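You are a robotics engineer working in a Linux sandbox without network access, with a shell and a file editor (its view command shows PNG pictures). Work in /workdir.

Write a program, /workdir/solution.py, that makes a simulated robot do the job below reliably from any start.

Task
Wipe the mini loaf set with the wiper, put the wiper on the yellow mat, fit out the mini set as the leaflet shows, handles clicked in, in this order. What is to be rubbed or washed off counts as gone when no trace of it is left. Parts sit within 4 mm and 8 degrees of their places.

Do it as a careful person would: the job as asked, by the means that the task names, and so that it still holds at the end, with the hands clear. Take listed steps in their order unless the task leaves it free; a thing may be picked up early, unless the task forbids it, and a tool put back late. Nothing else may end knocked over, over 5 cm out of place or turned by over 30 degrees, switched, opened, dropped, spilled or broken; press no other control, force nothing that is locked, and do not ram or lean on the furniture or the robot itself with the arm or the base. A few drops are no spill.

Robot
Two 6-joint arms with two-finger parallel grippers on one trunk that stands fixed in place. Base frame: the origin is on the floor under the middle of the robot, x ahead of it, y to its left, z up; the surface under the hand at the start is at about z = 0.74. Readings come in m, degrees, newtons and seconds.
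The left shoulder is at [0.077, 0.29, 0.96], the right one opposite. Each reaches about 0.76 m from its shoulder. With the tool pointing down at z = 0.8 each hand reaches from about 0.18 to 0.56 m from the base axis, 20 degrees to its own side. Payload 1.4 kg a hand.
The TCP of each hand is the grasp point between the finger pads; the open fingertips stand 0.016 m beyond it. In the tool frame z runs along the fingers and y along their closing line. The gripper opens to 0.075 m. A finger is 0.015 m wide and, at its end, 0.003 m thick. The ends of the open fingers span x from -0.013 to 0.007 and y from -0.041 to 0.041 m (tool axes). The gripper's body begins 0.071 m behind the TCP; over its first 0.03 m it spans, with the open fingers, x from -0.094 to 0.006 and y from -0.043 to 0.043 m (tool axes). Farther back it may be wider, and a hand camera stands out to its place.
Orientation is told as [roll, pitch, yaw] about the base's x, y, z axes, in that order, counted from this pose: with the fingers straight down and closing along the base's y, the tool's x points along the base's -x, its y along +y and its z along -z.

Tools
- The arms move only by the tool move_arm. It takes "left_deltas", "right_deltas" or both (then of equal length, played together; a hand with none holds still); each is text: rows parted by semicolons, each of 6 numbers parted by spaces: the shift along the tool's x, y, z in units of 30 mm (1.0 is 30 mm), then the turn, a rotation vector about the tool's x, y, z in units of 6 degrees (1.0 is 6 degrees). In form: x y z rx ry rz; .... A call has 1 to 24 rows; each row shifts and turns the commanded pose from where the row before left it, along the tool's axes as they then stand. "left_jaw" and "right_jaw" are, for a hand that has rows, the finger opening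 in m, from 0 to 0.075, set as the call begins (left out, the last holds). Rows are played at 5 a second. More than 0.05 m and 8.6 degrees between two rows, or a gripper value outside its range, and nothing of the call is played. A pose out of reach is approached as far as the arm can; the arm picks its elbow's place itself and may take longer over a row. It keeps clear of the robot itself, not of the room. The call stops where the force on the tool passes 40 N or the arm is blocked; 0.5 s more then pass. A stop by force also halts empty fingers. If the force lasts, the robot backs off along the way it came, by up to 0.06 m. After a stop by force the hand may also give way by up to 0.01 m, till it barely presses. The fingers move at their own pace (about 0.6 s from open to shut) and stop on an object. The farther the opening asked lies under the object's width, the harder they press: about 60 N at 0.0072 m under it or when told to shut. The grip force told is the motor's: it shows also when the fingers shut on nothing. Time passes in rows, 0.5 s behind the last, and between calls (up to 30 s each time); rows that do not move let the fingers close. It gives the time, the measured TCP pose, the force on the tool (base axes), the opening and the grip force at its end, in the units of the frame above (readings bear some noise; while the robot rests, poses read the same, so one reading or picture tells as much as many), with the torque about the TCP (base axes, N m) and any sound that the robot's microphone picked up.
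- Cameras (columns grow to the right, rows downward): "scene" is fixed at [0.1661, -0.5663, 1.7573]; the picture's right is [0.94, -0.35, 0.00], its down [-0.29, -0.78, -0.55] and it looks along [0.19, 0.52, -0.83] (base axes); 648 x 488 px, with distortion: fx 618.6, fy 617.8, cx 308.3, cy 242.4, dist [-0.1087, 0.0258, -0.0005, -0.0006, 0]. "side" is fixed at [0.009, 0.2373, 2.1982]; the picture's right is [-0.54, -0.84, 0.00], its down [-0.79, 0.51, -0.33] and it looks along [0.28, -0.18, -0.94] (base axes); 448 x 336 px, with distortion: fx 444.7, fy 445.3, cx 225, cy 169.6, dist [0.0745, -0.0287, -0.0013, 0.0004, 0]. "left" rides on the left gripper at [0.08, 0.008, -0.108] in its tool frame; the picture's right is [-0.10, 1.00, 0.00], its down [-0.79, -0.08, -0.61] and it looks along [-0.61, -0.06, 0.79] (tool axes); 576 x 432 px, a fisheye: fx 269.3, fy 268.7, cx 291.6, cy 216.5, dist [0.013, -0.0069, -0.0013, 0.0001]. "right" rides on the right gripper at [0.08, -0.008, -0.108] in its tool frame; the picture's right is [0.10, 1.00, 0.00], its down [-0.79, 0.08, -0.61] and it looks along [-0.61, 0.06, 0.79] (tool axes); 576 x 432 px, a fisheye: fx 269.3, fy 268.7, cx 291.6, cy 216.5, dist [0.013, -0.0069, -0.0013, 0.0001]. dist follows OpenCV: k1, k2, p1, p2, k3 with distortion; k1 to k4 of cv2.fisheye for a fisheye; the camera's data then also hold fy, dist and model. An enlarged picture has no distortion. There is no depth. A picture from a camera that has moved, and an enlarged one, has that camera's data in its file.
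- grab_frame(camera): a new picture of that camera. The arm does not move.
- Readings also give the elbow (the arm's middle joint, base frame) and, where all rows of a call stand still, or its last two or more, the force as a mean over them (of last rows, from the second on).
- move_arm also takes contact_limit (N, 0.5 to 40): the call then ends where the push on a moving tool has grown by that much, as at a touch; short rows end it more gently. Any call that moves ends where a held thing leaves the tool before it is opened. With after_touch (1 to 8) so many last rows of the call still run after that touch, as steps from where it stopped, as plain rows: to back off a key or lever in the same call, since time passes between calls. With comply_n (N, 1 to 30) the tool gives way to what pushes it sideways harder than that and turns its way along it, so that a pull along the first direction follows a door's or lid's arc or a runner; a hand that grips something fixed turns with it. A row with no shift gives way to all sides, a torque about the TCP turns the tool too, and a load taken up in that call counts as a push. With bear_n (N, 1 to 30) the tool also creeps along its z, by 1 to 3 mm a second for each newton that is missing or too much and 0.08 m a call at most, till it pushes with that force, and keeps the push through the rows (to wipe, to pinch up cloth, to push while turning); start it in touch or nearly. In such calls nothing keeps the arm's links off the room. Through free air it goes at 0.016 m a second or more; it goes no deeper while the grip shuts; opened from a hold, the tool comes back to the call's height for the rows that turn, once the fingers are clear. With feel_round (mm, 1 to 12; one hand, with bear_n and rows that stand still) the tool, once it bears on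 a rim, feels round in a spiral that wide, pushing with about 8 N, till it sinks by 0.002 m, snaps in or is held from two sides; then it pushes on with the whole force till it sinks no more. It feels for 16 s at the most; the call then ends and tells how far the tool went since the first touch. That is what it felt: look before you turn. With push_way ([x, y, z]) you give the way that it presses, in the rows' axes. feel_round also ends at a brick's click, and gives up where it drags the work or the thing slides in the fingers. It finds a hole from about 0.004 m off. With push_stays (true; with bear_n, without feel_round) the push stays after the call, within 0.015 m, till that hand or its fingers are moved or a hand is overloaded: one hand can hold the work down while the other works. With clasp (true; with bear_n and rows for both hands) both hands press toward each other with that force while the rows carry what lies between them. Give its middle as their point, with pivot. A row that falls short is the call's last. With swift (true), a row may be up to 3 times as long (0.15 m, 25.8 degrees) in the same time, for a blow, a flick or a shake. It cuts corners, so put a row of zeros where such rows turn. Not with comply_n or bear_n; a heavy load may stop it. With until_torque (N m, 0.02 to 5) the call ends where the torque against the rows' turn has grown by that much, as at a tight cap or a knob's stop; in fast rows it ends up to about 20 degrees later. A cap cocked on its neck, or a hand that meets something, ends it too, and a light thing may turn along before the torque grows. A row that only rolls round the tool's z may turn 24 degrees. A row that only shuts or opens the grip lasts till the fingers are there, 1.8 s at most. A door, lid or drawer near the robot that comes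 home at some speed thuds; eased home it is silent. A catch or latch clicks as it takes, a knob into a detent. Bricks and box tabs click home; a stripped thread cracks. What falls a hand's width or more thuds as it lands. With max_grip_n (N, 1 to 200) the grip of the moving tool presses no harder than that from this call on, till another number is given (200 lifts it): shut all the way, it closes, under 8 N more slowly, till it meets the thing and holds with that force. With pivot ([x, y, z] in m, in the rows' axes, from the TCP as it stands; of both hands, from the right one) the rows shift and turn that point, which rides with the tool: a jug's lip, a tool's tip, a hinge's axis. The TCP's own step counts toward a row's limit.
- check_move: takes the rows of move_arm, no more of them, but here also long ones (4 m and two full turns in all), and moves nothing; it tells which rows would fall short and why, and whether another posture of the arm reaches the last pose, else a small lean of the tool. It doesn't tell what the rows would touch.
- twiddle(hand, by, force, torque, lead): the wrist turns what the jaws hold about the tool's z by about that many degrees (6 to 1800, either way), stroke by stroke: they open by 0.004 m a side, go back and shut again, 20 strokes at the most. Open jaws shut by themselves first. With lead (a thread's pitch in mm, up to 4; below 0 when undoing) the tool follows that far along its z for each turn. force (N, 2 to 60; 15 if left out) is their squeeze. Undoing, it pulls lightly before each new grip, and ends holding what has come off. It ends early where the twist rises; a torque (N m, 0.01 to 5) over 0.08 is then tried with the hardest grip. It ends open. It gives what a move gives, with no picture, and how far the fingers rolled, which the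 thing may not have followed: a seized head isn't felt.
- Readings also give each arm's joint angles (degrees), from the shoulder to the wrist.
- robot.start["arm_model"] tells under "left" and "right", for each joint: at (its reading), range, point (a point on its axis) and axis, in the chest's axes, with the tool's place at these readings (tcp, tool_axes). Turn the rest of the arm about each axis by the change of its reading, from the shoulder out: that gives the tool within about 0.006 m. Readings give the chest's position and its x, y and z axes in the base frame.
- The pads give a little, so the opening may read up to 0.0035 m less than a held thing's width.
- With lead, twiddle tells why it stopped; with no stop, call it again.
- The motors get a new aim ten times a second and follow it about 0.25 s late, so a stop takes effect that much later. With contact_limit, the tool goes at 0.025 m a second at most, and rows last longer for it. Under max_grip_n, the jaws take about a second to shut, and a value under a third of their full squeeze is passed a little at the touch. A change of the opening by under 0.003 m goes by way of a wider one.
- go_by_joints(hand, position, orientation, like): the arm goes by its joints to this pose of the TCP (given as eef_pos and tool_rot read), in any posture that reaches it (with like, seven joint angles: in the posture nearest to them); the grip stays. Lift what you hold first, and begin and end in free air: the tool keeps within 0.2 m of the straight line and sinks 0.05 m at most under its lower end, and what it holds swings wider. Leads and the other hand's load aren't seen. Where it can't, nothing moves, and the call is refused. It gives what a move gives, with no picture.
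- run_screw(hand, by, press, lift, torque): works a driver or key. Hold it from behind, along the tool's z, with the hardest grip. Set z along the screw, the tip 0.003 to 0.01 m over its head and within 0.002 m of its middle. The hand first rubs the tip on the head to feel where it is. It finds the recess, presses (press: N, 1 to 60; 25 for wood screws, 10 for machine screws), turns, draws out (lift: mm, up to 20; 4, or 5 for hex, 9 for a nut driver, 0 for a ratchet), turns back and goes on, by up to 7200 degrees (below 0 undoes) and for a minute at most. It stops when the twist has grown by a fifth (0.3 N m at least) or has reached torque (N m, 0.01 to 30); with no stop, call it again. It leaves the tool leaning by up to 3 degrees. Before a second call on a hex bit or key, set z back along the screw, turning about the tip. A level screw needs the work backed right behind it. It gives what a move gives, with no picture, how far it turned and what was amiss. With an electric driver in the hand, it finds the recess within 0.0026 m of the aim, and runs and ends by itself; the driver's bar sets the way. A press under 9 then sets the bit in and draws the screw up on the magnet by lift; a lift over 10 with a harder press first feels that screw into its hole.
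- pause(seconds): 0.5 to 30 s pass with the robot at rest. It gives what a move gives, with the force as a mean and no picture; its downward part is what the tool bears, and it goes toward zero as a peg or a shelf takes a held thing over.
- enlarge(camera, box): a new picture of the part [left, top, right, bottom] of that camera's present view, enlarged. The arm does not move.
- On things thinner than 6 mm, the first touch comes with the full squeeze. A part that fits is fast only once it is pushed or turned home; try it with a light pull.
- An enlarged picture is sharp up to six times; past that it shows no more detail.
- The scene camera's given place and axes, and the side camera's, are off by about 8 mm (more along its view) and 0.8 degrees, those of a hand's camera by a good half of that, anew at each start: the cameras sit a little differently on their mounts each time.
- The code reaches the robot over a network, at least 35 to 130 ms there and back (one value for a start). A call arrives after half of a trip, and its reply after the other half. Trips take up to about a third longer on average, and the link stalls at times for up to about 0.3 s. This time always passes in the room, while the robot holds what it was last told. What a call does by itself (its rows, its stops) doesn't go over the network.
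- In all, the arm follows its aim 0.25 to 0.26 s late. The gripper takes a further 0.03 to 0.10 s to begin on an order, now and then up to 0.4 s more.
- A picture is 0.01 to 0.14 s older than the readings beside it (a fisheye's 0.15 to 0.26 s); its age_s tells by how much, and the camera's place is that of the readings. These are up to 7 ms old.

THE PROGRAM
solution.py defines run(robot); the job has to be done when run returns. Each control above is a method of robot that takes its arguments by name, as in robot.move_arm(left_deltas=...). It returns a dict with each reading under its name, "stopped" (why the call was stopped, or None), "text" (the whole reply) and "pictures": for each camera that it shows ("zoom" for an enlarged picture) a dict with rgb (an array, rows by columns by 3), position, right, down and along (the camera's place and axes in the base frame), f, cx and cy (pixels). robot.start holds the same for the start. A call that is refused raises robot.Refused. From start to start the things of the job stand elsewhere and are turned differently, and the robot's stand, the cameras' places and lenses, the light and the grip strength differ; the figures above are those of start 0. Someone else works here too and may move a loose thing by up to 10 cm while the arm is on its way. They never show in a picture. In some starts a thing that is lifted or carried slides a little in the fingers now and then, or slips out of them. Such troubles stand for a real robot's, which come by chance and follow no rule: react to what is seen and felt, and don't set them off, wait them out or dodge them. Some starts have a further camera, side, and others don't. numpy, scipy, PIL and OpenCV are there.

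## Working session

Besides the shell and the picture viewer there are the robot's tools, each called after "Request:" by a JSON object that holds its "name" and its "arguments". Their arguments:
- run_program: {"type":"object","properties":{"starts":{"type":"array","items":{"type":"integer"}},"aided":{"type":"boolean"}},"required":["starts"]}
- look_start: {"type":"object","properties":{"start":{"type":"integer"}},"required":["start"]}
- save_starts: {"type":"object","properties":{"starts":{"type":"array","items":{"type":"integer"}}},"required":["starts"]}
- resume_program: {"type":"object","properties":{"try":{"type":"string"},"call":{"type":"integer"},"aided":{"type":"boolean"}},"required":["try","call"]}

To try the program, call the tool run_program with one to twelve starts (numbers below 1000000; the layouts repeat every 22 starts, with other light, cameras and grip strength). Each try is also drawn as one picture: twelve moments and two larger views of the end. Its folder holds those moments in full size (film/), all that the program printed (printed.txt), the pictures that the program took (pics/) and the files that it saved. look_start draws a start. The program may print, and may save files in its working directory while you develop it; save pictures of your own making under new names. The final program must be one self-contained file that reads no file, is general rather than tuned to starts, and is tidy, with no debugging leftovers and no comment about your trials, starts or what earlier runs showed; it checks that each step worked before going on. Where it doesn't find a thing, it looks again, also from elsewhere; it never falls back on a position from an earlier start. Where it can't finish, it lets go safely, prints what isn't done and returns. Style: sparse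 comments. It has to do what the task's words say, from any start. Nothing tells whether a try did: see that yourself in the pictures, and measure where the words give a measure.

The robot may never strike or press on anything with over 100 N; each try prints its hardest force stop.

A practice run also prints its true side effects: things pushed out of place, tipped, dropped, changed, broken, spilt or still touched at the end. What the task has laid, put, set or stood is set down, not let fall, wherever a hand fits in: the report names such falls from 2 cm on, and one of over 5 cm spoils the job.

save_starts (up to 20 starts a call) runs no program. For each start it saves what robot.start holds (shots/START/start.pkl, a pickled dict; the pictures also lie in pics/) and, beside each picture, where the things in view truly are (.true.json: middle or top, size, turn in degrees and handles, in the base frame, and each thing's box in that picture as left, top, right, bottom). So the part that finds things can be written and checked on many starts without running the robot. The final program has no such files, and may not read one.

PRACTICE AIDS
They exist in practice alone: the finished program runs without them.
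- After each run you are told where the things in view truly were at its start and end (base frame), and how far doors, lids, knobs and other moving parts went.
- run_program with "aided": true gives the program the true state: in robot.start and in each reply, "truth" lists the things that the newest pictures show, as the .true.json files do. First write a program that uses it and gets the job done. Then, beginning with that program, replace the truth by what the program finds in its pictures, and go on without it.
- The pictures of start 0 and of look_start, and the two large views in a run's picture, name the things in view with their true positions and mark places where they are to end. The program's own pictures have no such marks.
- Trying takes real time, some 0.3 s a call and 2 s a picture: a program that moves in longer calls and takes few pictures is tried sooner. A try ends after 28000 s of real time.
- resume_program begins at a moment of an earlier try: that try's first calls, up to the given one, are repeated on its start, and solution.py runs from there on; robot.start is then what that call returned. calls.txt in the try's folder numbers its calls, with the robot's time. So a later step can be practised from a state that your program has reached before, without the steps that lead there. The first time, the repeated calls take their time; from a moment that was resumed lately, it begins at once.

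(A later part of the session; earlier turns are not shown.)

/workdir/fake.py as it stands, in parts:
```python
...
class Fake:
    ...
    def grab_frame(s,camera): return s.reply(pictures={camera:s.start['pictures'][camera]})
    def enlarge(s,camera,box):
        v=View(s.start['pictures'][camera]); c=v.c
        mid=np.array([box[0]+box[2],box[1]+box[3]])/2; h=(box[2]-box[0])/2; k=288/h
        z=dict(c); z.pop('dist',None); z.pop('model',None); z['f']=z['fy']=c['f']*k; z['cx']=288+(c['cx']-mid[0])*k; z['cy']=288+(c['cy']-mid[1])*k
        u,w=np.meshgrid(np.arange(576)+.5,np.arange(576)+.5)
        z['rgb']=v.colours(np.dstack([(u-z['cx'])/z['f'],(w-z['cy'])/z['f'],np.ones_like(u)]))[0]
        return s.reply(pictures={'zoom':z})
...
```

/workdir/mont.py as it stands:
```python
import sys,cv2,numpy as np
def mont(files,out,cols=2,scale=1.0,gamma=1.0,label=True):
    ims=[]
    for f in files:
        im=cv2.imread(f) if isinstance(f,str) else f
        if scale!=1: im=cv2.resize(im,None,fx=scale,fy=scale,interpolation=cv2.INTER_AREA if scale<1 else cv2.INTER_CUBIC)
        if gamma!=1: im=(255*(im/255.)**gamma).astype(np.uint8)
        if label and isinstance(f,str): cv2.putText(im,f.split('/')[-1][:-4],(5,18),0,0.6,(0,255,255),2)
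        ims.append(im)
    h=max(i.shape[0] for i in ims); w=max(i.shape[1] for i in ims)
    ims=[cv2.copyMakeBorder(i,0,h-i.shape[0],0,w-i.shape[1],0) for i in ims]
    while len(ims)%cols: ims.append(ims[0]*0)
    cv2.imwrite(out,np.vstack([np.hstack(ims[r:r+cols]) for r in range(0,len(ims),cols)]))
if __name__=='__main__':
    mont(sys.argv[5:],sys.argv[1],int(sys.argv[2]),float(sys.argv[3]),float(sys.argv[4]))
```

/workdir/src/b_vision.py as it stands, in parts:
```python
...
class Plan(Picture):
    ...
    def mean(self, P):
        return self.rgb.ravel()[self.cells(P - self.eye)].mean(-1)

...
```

View /workdir/tmp/a.png

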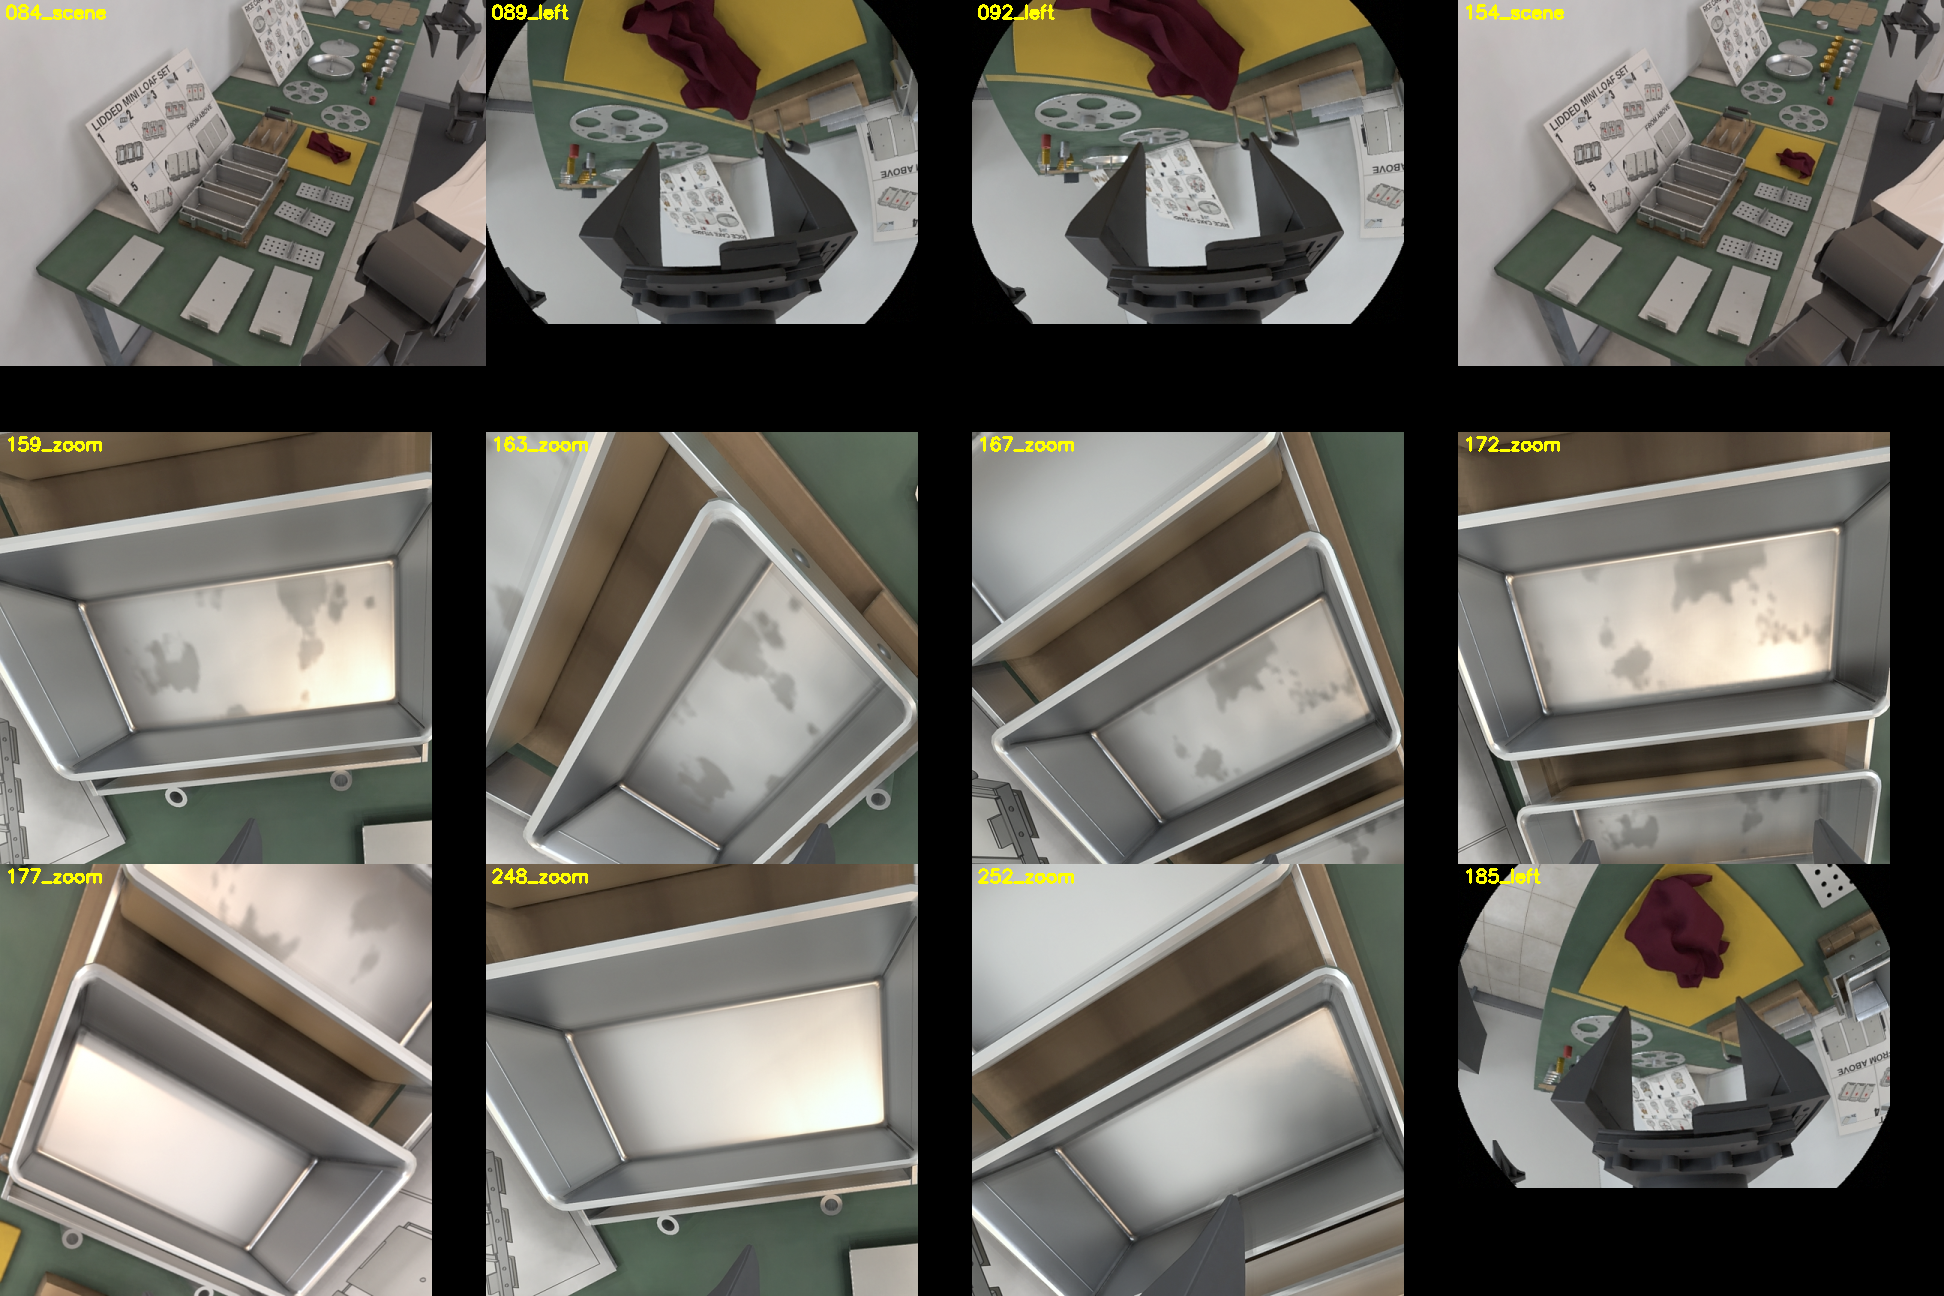

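```bash
cd /workdir && cat > solution.py <<'EOF'
def run(robot):
    print(robot.start['text'][:1500])
    robot.grab_frame(camera='left')
    robot.enlarge(camera='scene', box=[200, 130, 440, 370])
    robot.grab_frame(camera='side')
EOF
```

```text
(no output)
```

Request:
{"name": "resume_program", "arguments": {"try": "034_start89", "call": 80}}

```text
start 89: the program ran to its end; ended at 182 s after 3 calls; force stops 1, the hardest at 40 N; side effects: ls set is still touched; ls rag is still touched; picture: runs/035_start89/film.png
truly, at the start (base frame, m): wiper middle [0.384, -0.216, 0.751]; mini loaf set middle [0.54, 0.06, 0.772], turned -90.0 degrees; yellow mat top [0.385, -0.218, 0.744], turned -90.0 degrees; pierced false floor middle [0.354, 0.171, 0.752], turned -86.0 degrees; tin divider middle [0.522, -0.174, 0.764], turned -90.0 degrees; mini sliding lid middle [0.324, 0.307, 0.755], turned -176.0 degrees; pierced false floor middle [0.361, 0.059, 0.752], turned -96.0 degrees; tin divider middle [0.56, -0.174, 0.764], turned -90.0 degrees; mini sliding lid middle [0.452, 0.339, 0.755], turned 179.0 degrees; pierced false floor middle [0.339, -0.039, 0.752], turned -89.0 degrees; tin divider middle [0.598, -0.174, 0.764], turned -90.0 degrees; mini sliding lid middle [0.658, 0.372, 0.755], turned 179.0 degrees; carrying handle middle [0.56, -0.244, 0.778], turned -90.0 degrees; carrying handle middle [0.56, -0.286, 0.778], turned -90.0 degrees; red spacer middle [0.325, -0.565, 0.752], turned 180.0 degrees; five-hole plate middle [0.385, -0.435, 0.748], turned -65.0 degrees
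truly, at the end (base frame, m): wiper middle [0.537, 0.162, 0.778]; mini loaf set middle [0.54, 0.061, 0.772], turned -90.0 degrees; yellow mat top [0.385, -0.218, 0.744], turned -90.0 degrees; pierced false floor middle [0.354, 0.171, 0.752], turned -86.0 degrees; tin divider middle [0.522, -0.174, 0.764], turned -90.0 degrees; mini sliding lid middle [0.324, 0.307, 0.755], turned -176.0 degrees; pierced false floor middle [0.361, 0.059, 0.752], turned -96.0 degrees; tin divider middle [0.56, -0.174, 0.764], turned -90.0 degrees; mini sliding lid middle [0.452, 0.339, 0.755], turned 179.0 degrees; pierced false floor middle [0.339, -0.039, 0.752], turned -89.0 degrees; tin divider middle [0.598, -0.174, 0.764], turned -90.0 degrees; mini sliding lid middle [0.658, 0.372, 0.755], turned 179.0 degrees; carrying handle middle [0.56, -0.244, 0.778], turned -90.0 degrees; carrying handle middle [0.56, -0.286, 0.778], turned -90.0 degrees; leaflet middle [0.748, 0.043, 0.873], turned -90.0 degrees; red spacer middle [0.325, -0.565, 0.752], turned 180.0 degrees
clock: 181.5
left_eef_pos: [0.5756, 0.18, 0.7611]
left_tool_rot: [6.8, -21.4, -3.2]
left_wrist_force: [1.9, -0.6, -0.3]
left_torque: [-0.07, -0.07, -0.05]
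left_gripper_width: 0.0034
left_gripper_force: 18.0
left_joint angles: [15.6, 61.6, 0.0, 61.9, 37.0, 101.2, 11.8]
left_elbow: [0.3025, 0.2317, 1.0842]
right_eef_pos: [0.1478, -0.5216, 0.9854]
right_tool_rot: [-2.5, -2.5, -67.1]
right_wrist_force: [0.1, 0.8, 0.0]
right_torque: [-0.02, 0.0, -0.01]
right_gripper_width: 0.0752
right_gripper_force: 0.0
right_joint angles: [-66.7, -0.1, 0.0, 103.1, 74.5, 92.5, 0.4]
right_elbow: [0.0676, -0.3182, 1.2252]
left joints allow a turn about the tool's z of: [130.0, -110.0]
chest position: [-0.0001, -0.0001, 0.9599]
chest axes: [[1.0, 0.0, 0.0], [0.0, 1.0, 0.0], [0.0, 0.0, 1.0]]
stops so far: 1, the hardest at 40 N
stopped in row 6 (left hand): the force on the tool passed its limit at 40 N (the readings are from after the stop); the commanded pose is now the measured one
```

```bash
cd /workdir && cp old/final_034.py solution.py; ls runs/035_start89/pics; ./py mont.py tmp/a.png 3 1.0 0.7 $(ls runs/035_start89/pics/*.png | tail -3) runs/034_start89/film/03_171s.png
```

```text
107_left.json
107_left.png
108_zoom.json
108_zoom.png
109_side.json
109_side.png
```

View /workdir/tmp/a.png

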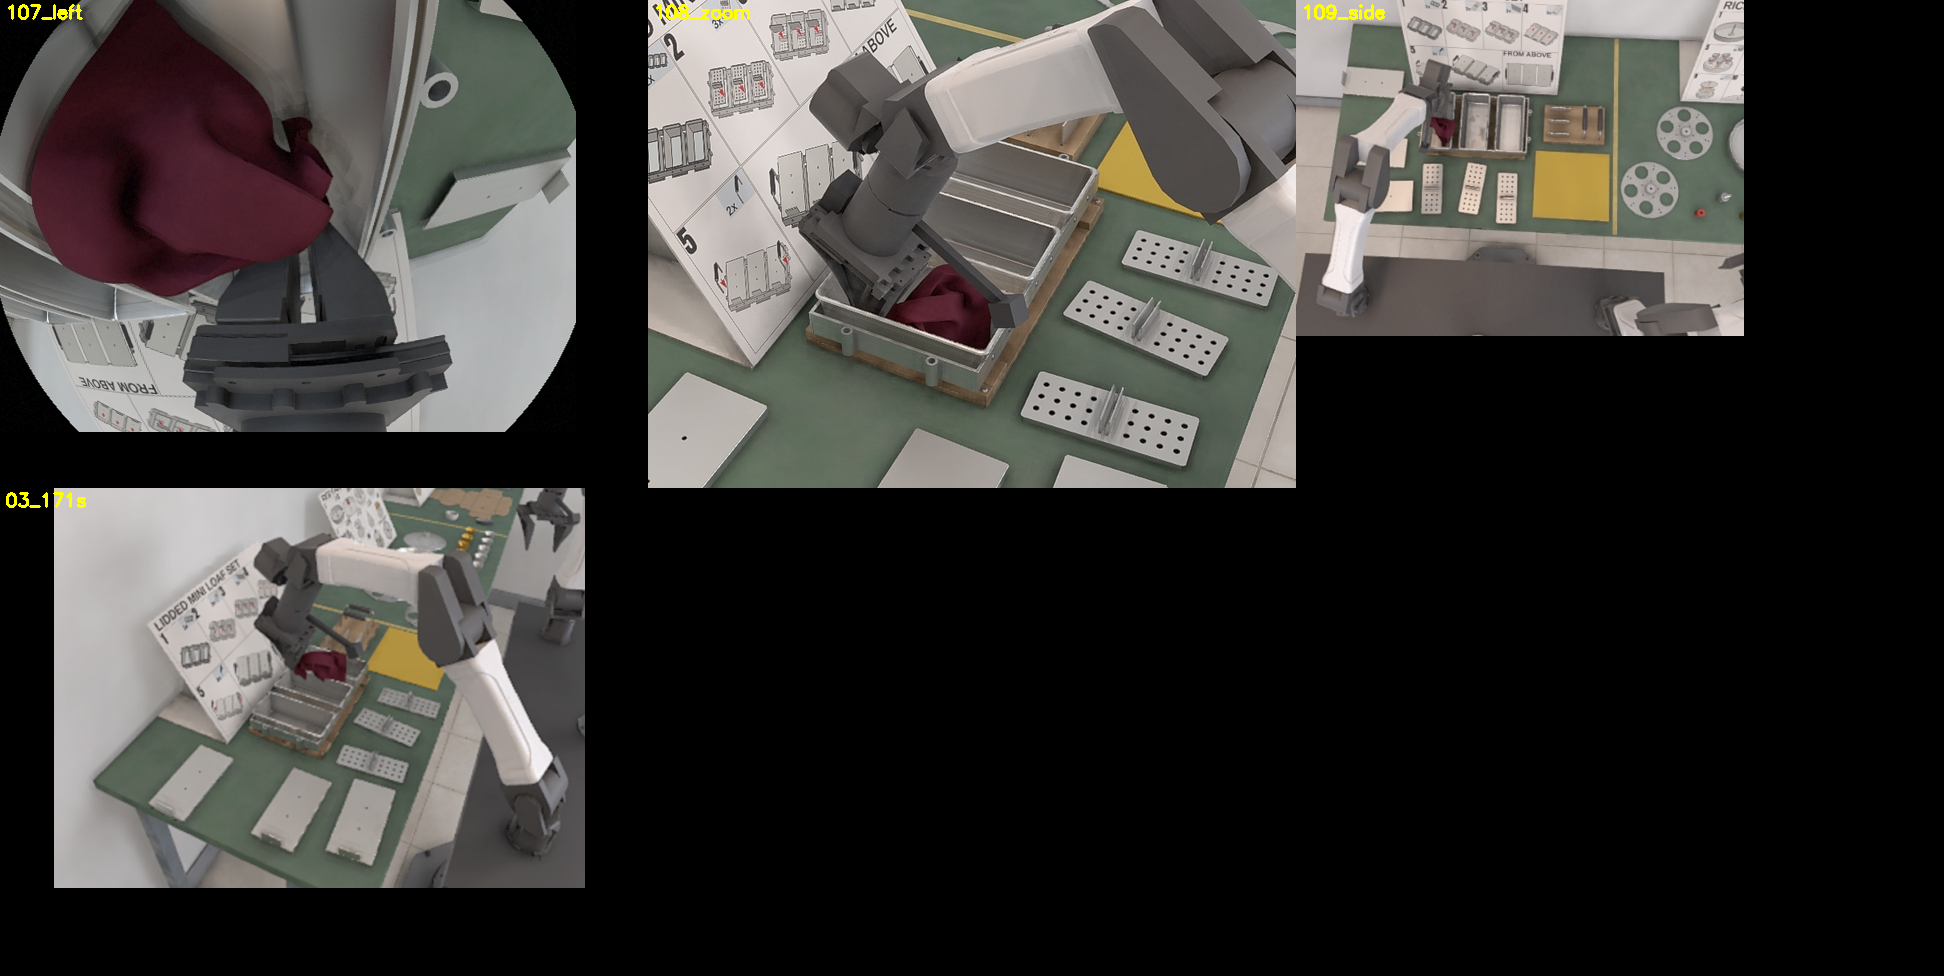

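```bash
cd /workdir && for d in runs/03[23]_start*; do echo "${d#*start} mat $(grep ' mat ' $d/log.txt | grep -v 'on mat' | tail -1 | tr -d '[]' | awk '{print $6}') $(grep -E ' pinch |pinched' $d/log.txt | tr -d '[]' | awk '/pinch /{printf " | %s c%.0f at %.0f,%.0f yaw %.0f lean %.0f", $4,$5,$6,$7,$(NF-1),$NF} /pinched/{printf " w %.4f",$4}')"; done; grep -h " stain " runs/02[0-9]*/log.txt runs/03*/log.txt | awk '{print $7}' | sort -n | uniq -c | tr '\n' ';'
```

```text
56 mat -117.  | left c0 at 381,-109 yaw 0 lean 18 w 0.0030
57 mat -229.  | right c0 at 389,-214 yaw 0 lean 18 w 0.0030 | left c5 at 382,-252 yaw -60 lean 43 | left c5 at 402,-268 yaw -60 lean 43 w 0.0033
58 mat -218.  | right c0 at 385,-208 yaw 0 lean 18 w 0.0024 | left c3 at 398,-219 yaw -45 lean 43 | left c3 at 423,-230 yaw -45 lean 43 w 0.0039
59 mat -216.  | right c0 at 378,-218 yaw 0 lean 18 w 0.0032 | left c3 at 378,-230 yaw -60 lean 36 w 0.0033
60 mat -253.  | right c0 at 420,-265 yaw 0 lean 18 | right c0 at 393,-259 yaw 0 lean 18 w 0.0031 | left c2 at 405,-196 yaw -30 lean 36 | left c3 at 378,-213 yaw -60 lean 36 w 0.0036
61 mat -265.  | right c0 at 380,-264 yaw 0 lean 18 w 0.0026 | left c3 at 353,-215 yaw -60 lean 36 w 0.0032
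62 mat -259.  | right c0 at 433,-243 yaw 0 lean 18 | right c0 at 397,-256 yaw 0 lean 18 w 0.0024 | left c3 at 364,-213 yaw -60 lean 36 w 0.0035
63 mat -221.  | right c0 at 384,-220 yaw 0 lean 18 w 0.0024 | left c3 at 396,-223 yaw -45 lean 43 w 0.0036
64 mat -304.  | right c0 at 386,-310 yaw 0 lean 18 w 0.0027 | left c5 at 354,-251 yaw -75 lean 43 w 0.0033
65 mat -210.  | right c0 at 389,-212 yaw 0 lean 18 w 0.0032 | left c2 at 409,-209 yaw -45 lean 36 w 0.0038
66 mat -262.  | right c0 at 387,-266 yaw 0 lean 18 w 0.0022 | left c4 at 359,-237 yaw -75 lean 36 | left c5 at 382,-266 yaw -60 lean 43 w 0.0043
67 mat -231.  | right c0 at 386,-226 yaw 0 lean 18 w 0.0027 | left c3 at 372,-215 yaw -45 lean 36 | left c3 at 393,-234 yaw -45 lean 43 w 0.0040
68 mat -213.  | right c0 at 381,-214 yaw 0 lean 18 w 0.0027 | left c2 at 379,-192 yaw -45 lean 28 w 0.0036
69 mat -210.  | right c0 at 387,-217 yaw 0 lean 18 w 0.0023 | left c2 at 397,-206 yaw -45 lean 36 | left c4 at 426,-232 yaw -45 lean 49 w 0.0030
70 mat -261.  | right c0 at 385,-263 yaw 0 lean 18 w 0.0023 | left c2 at 363,-197 yaw -45 lean 28 w 0.0035
71 mat -259.  | right c0 at 387,-264 yaw 0 lean 18 w 0.0030 | left c4 at 367,-215 yaw -60 lean 36 w 0.0031
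72 mat -172.  | left c1 at 384,-168 yaw -30 lean 28 w 0.0031
73 mat -208.  | right c0 at 381,-210 yaw 0 lean 18 w 0.0026 | left c3 at 392,-224 yaw -45 lean 36 w 0.0034
74 mat -215.  | right c0 at 375,-213 yaw 0 lean 18 w 0.0025 | left c3 at 374,-210 yaw -45 lean 36 w 0.0037
75 mat -164.  | left c1 at 387,-153 yaw -15 lean 28 w 0.0028
76 mat -228.  | right c0 at 381,-222 yaw 0 lean 18 w 0.0024 | left c3 at 368,-221 yaw -60 lean 36 w 0.0036
77 mat -118.  | left c0 at 379,-106 yaw -15 lean 18 w 0.0026
78 mat -108.  | left c0 at 384,-110 yaw 0 lean 18 w 0.0032
79 mat -209.  | right c0 at 381,-210 yaw 0 lean 18 w 0.0031 | left c3 at 374,-210 yaw -60 lean 36 | left c4 at 383,-235 yaw -60 lean 36 w 0.0039
     96 0;      4 2;      1 3;      3 4;      3 5;      2 7;      1 8;      2 9;      1 10;      1 11;      1 13;      3 16;      1 18;      1 24;      1 31;
```

```bash
cd /workdir && cat > w/offs.py <<'EOF'
import glob,re,sys,numpy as np
np.set_printoptions(precision=1,suppress=True,linewidth=170)
def nums(s): return np.array([float(v) for v in re.findall(r'-?\d+\.?\d*(?:e-?\d+)?',s)])
F=[];D=[]
for f in sorted(sum((glob.glob('/workdir/runs/%03d_start*/log.txt'%int(r)) for r in sys.argv[1:]),[])):
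    press=to=None
    for l in open(f):
        if ' ROUTE ' in l and ' to ' in l:
            to=nums(l.split(' to ')[1]); arm='left' if ' left ' in l else 'right'
        if ' press ' in l and 'drag' not in l: press=nums(l[l.index('['):l.index(']')])
        if 'SITS false floor' in l or 'SITS divider' in l:
            v=nums(l[l.index('['):]); k=-1 if abs(to[3])>90 else 1
            tin=np.array([0,98*round(to[1]/98)])
            row=np.r_[to[:2]-tin,to[:2]-tin+press[:2],to[:2]-tin+k*(v[:2]+(np.array([np.radians(v[4]),-np.radians(v[3])])*20 if 'divider' in l else 0)),k*v[4],tin[1],arm=='left']
            (F if 'floor' in l else D).append(row)
for n,A in (('floor',F),('div',D)):
    A=np.array(A); print(n,len(A),'cols goal xy, pressed xy, seen xy, lean\n mean',A.mean(0),'\n sd  ',A.std(0),'\n max',np.sort(np.hypot(A[:,4],A[:,5]))[-8:])
    print(' seen-pressed',(A[:,4:6]-A[:,2:4]).mean(0),(A[:,4:6]-A[:,2:4]).std(0),'pressed-goal',(A[:,2:4]-A[:,:2]).mean(0),(A[:,2:4]-A[:,:2]).std(0))
    print(A[np.argsort(-np.hypot(A[:,4],A[:,5]))[:8]])
EOF
./py w/offs.py 32 33
```

```text
floor 72 cols goal xy, pressed xy, seen xy, lean
 mean [ 0.   0.  -0.6 -0.  -0.  -0.2 -0.2  0.   0.7] 
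 sd   [ 0.   0.   0.6  0.6  0.9  0.7  0.2 80.   0.5] 
 max [1.6 1.8 1.9 2.1 2.2 2.2 2.4 2.8]
 seen-pressed [ 0.6 -0.2] [0.6 0.6] pressed-goal [-0.6 -0. ] [0.6 0.6]
[[  0.    0.    1.1   1.1   2.4   1.5  -0.7 -98.    0. ]
 [  0.    0.    0.7  -0.2   2.4  -0.   -0.5  98.    1. ]
 [  0.    0.   -0.4  -0.3   2.1  -0.6   0.3  98.    1. ]
 [  0.    0.   -1.9  -0.3  -1.4  -1.6  -0.2   0.    1. ]
 [  0.    0.   -1.2  -1.1  -1.3  -1.6  -0.2 -98.    0. ]
 [  0.    0.    0.3   0.3   1.8   0.7  -0.2   0.    1. ]
 [  0.    0.    0.6  -0.4   1.5  -1.   -0.   98.    1. ]
 [  0.    0.   -1.5  -0.3  -1.4  -0.8  -0.1  98.    1. ]]
div 72 cols goal xy, pressed xy, seen xy, lean
 mean [-0.  -0.2  0.2  0.1 -0.1  0.  -1.5  0.   0.4] 
 sd   [ 0.9  0.7  1.2  0.8  1.1  0.7  2.5 80.   0.5] 
 max [2.1 2.2 2.2 2.3 2.3 2.5 2.5 3. ]
 seen-pressed [-0.3 -0.1] [1.1 1.1] pressed-goal [0.3 0.3] [1.  0.8]
[[ -1.3  -1.6  -0.4  -0.4  -2.4  -1.8  -4.3 -98.    0. ]
 [  1.2  -0.5   1.6  -0.5   2.5  -0.1   0.1  98.    1. ]
 [  1.6  -0.8   1.9  -0.5   2.5   0.1  -0.1  98.    1. ]
 [ -1.2   0.2   0.8   1.3  -2.2   0.8  -6.    0.    0. ]
 [  2.2  -0.5   1.2   0.6   2.2   0.5  -0.3  98.    1. ]
 [ -1.4  -0.9   0.2   0.6  -2.2  -0.1  -5.2  98.    0. ]
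 [ -0.1   0.2  -1.2  -1.1  -2.    0.8   0.8 -98.    0. ]
 [  2.4   1.5   1.8   1.4   1.9   1.   -0.5 -98.    0. ]]
```

```bash
cd /workdir && cat > w/tins.py <<'EOF'
import glob,sys,cv2,os
from mont import mont
ims=[]
for d in sorted(glob.glob('/workdir/runs/%03d_start*'%int(sys.argv[1])),key=lambda d:int(d.split('start')[1])):
    fs=sorted(glob.glob(d+'/pics/*.png'),key=lambda f:int(os.path.basename(f).split('_')[0]))
    last=max(i for i in range(1,len(fs)-3) if 'scene' in fs[i] and 'scene' in fs[i-1] and int(os.path.basename(fs[i]).split('_')[0])<300)
    for f in fs[last+1:]:
        if 'scene' in f: break
        if 'zoom' in f:
            im=cv2.resize(cv2.imread(f),(310,310),interpolation=cv2.INTER_AREA)
            cv2.putText(im,d.split('start')[1]+' '+os.path.basename(f)[:3],(5,18),0,0.6,(0,255,255),2); ims.append(im)
print(len(ims))
mont(ims[:18],'/workdir/tmp/a.png',6); mont(ims[18:],'/workdir/tmp/b.png',6)
EOF
./py w/tins.py 34; ls runs/034_start84/pics/*scene.png runs/034_start88/pics/*scene.png | xargs -n1 basename | tr '\n' ' '
```

```text
36
000_scene.png 008_scene.png 041_scene.png 086_scene.png 157_scene.png 158_scene.png 175_scene.png 205_scene.png 235_scene.png 264_scene.png 302_scene.png 345_scene.png 381_scene.png 440_scene.png 497_scene.png 554_scene.png 588_scene.png 636_scene.png 000_scene.png 007_scene.png 040_scene.png 085_scene.png 153_scene.png 154_scene.png 171_scene.png 201_scene.png 232_scene.png 261_scene.png 328_scene.png 362_scene.png 397_scene.png 455_scene.png 512_scene.png 570_scene.png 605_scene.png 645_scene.png 
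```

View /workdir/tmp/a.png

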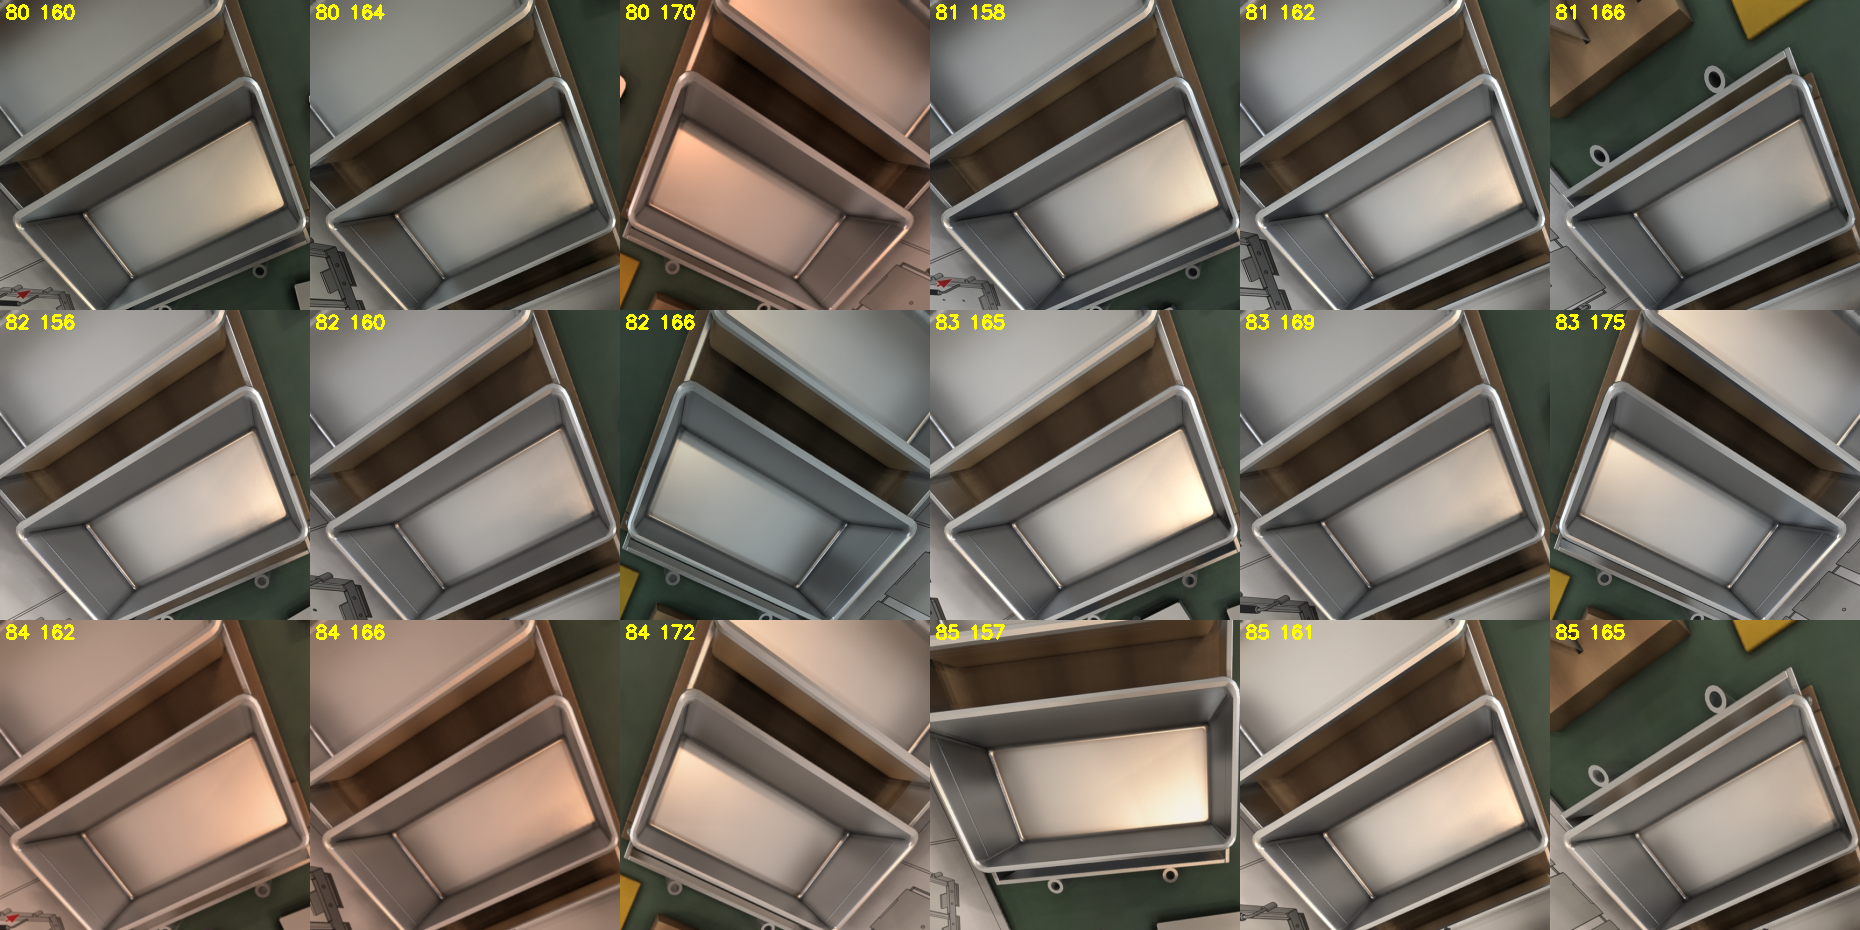

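View /workdir/tmp/b.png

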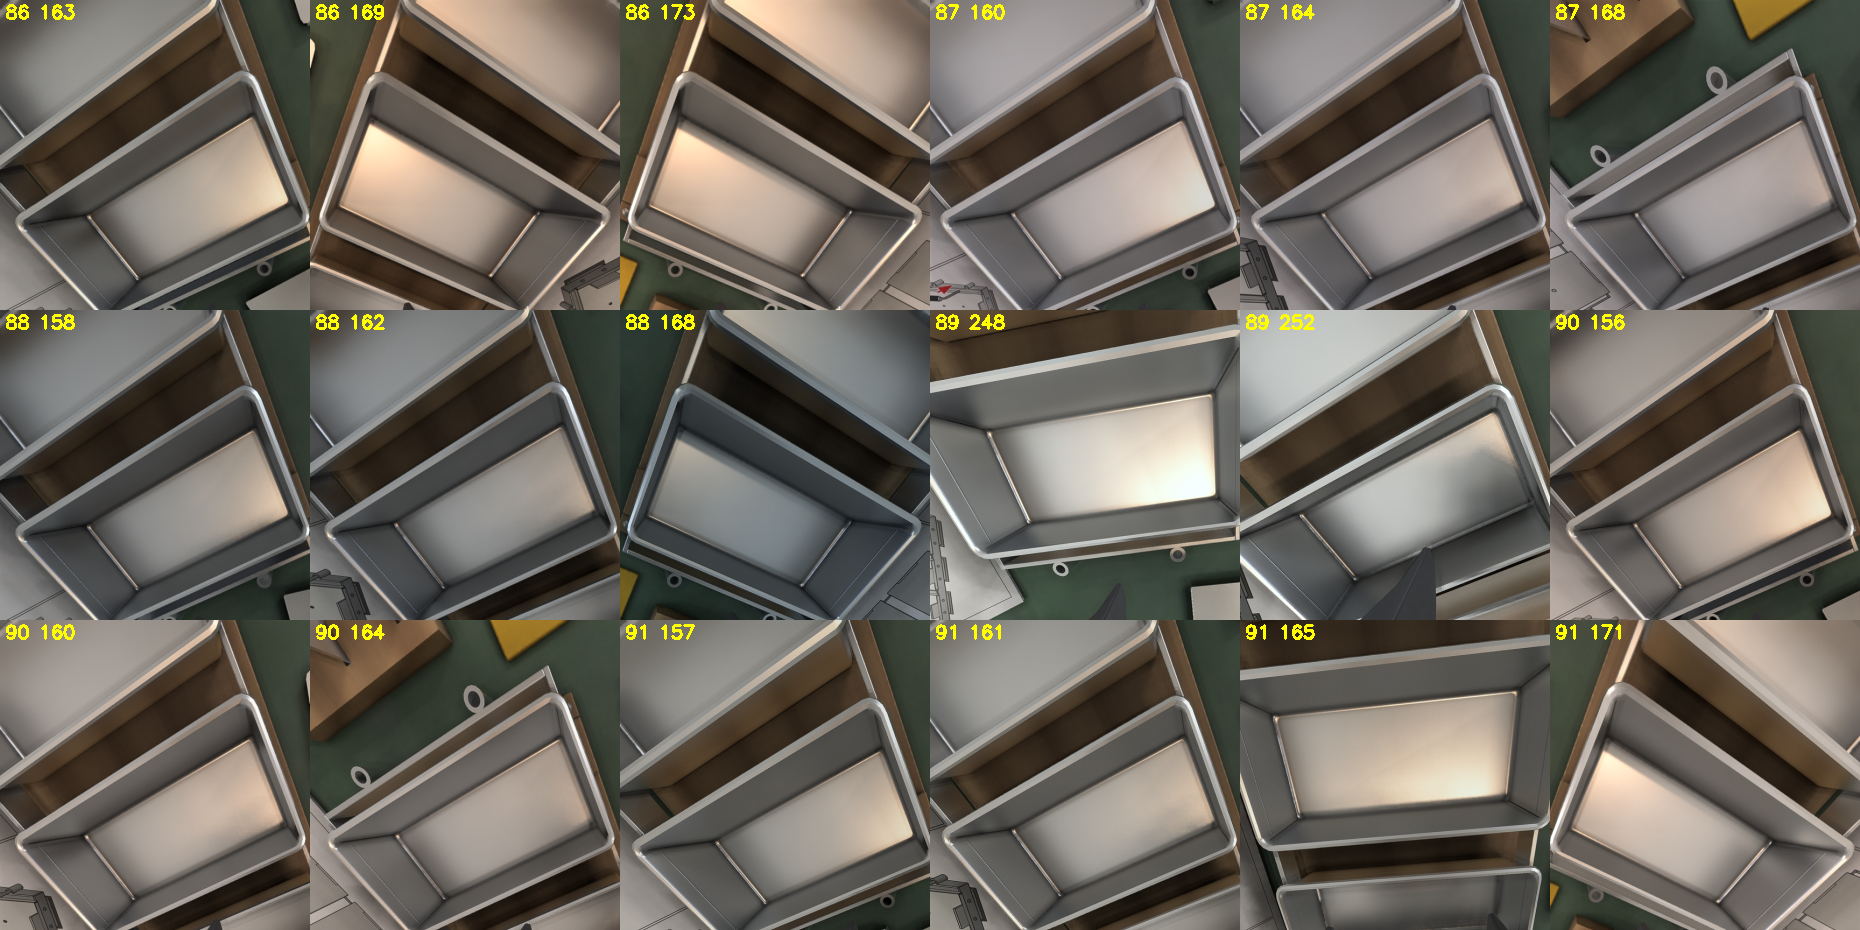

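```bash
cd /workdir && cat > tmp/v.py <<'EOF'
import cv2,numpy as np
from mont import mont
def enh(f):
    im=cv2.imread(f).astype(np.float32).mean(2); L=cv2.GaussianBlur(np.log(im+10),(0,0),1.5)
    d=L-cv2.GaussianBlur(L,(0,0),8)
    return cv2.cvtColor(np.clip(128+d*2000,0,255).astype(np.uint8),cv2.COLOR_GRAY2BGR)
fs=['runs/034_start91/pics/161_zoom.png','runs/034_start91/pics/165_zoom.png','runs/034_start89/pics/252_zoom.png']
mont(fs+[enh(f) for f in fs],'tmp/a.png',3)
mont(['runs/034_start89/pics/279_left.png','runs/034_start89/pics/247_left.png','runs/034_start89/pics/251_left.png'],'tmp/b.png',3,1.1)
EOF
./py tmp/v.py; ls runs/034_start84/pics/{2[6-9],3[0-8]}*.png runs/034_start88/pics/{2[6-9],3}*.png | xargs -n1 basename | tr '\n' ' '
```

```text
260_zoom.png 264_scene.png 268_right.png 269_zoom.png 278_right.png 279_zoom.png 285_zoom.png 297_left.png 298_zoom.png 302_scene.png 306_right.png 307_zoom.png 316_right.png 317_zoom.png 322_zoom.png 330_zoom.png 340_right.png 341_zoom.png 345_scene.png 349_right.png 350_zoom.png 360_right.png 361_zoom.png 365_zoom.png 376_right.png 377_zoom.png 381_scene.png 384_left.png 385_zoom.png 261_scene.png 265_right.png 266_zoom.png 274_right.png 275_zoom.png 279_zoom.png 290_right.png 291_zoom.png 298_left.png 299_zoom.png 307_left.png 308_zoom.png 313_zoom.png 324_left.png 325_zoom.png 328_scene.png 332_right.png 333_zoom.png 341_right.png 342_zoom.png 346_zoom.png 357_right.png 358_zoom.png 362_scene.png 366_right.png 367_zoom.png 376_right.png 377_zoom.png 381_zoom.png 392_right.png 393_zoom.png 397_scene.png 
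```

View /workdir/tmp/a.png

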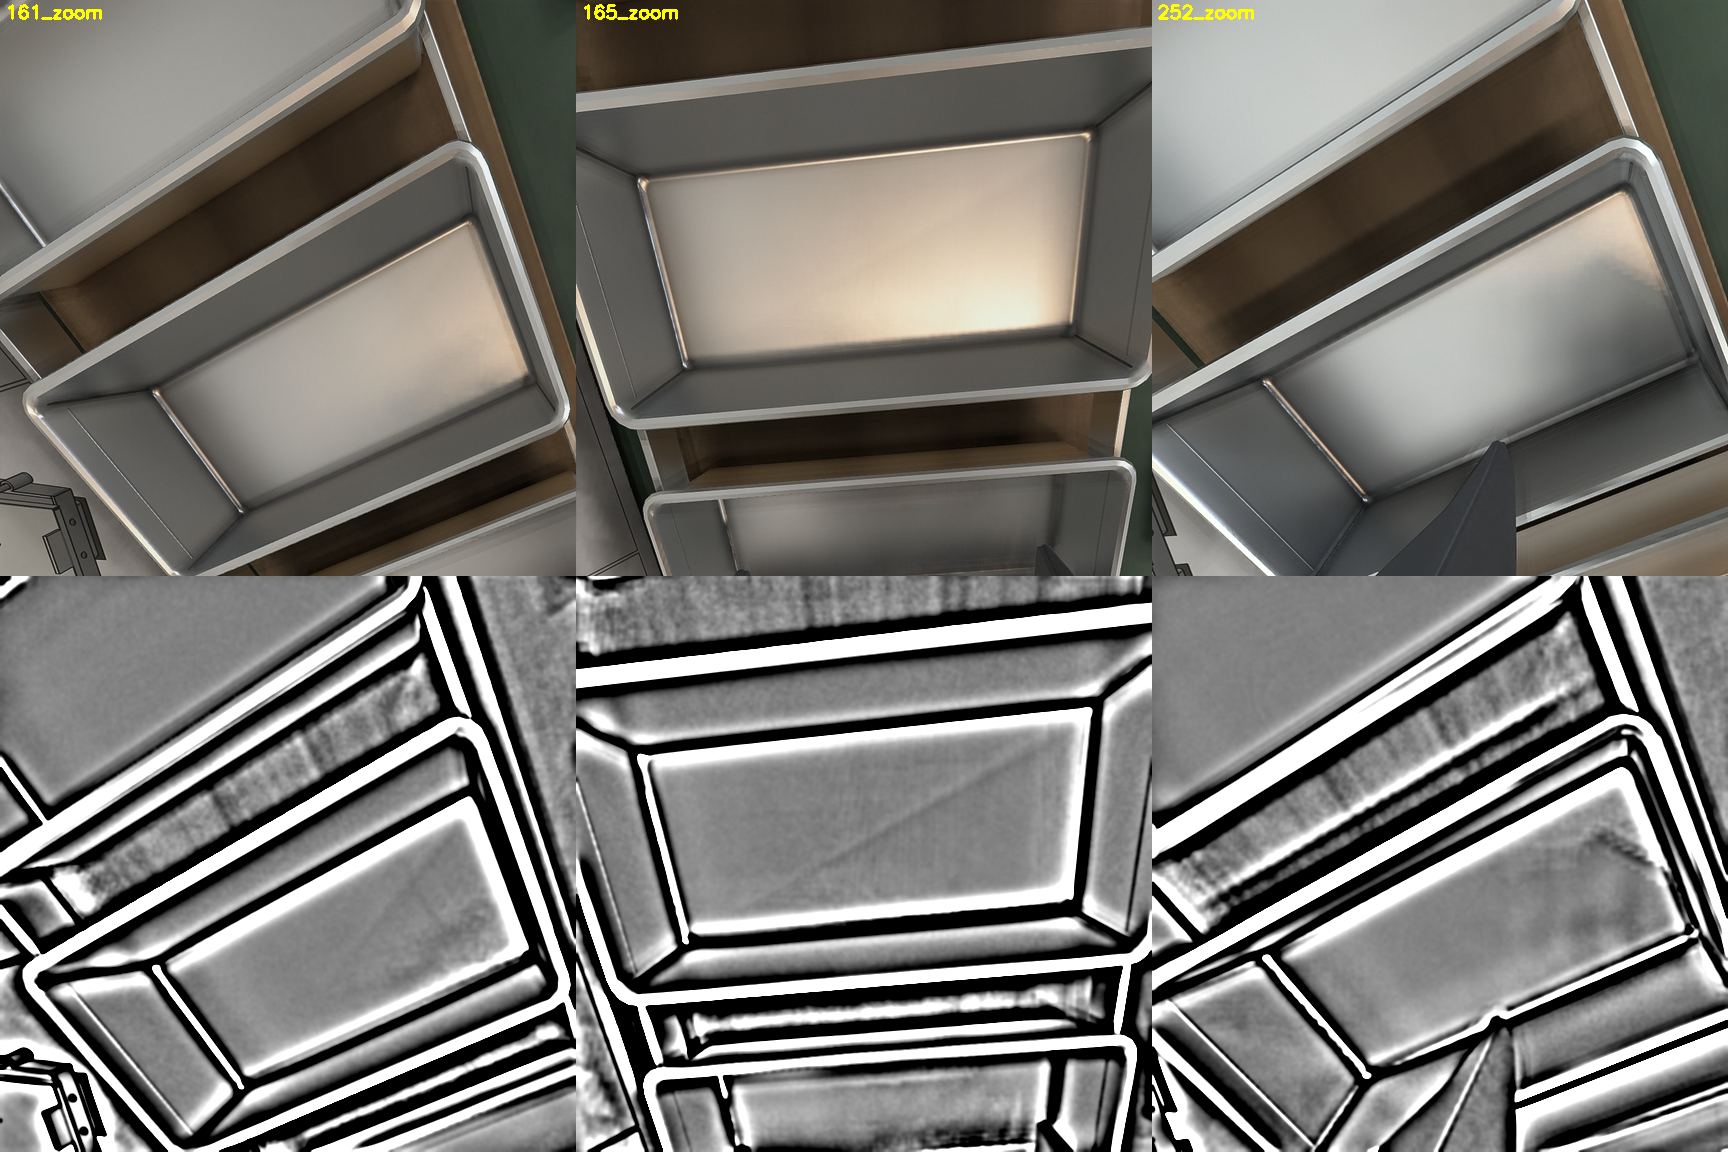

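View /workdir/tmp/b.png

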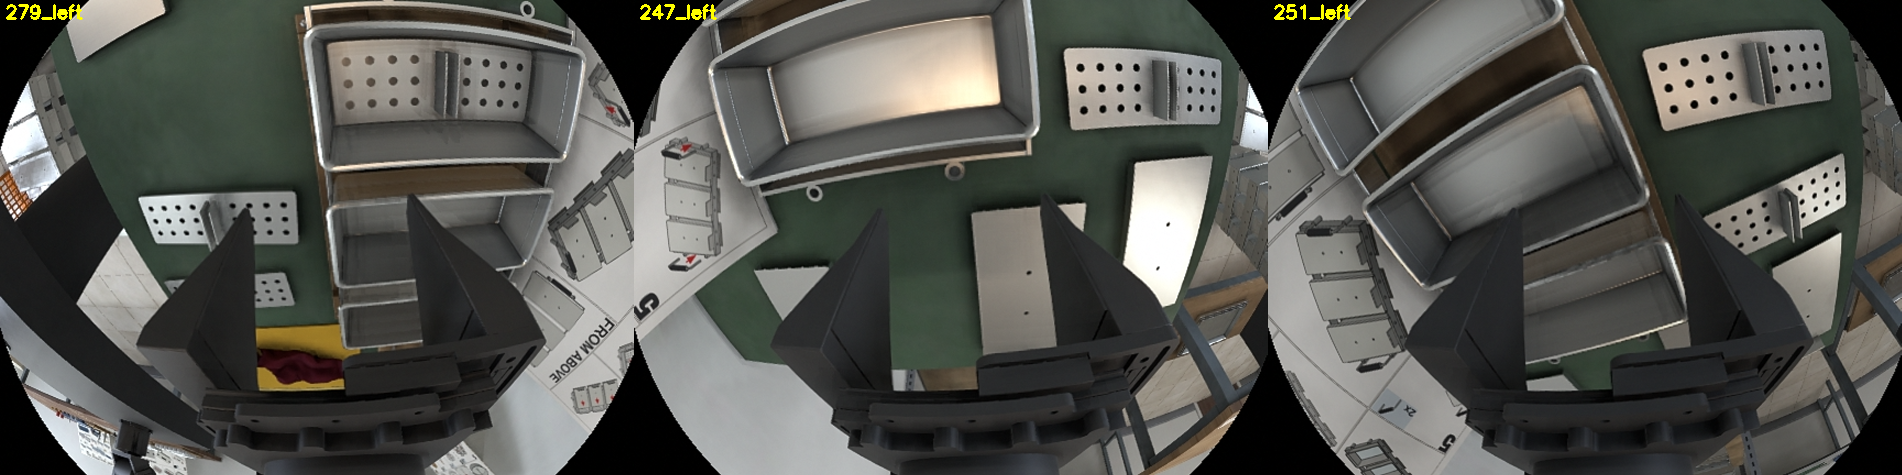

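```bash
cd /workdir && A=runs/034_start84/pics; B=runs/034_start88/pics; ./py mont.py tmp/a.png 4 0.75 0.8 $A/298_zoom.png $A/341_zoom.png $A/377_zoom.png $A/376_right.png $B/325_zoom.png $B/358_zoom.png $B/393_zoom.png $B/324_left.png
```

```text
(no output)
```

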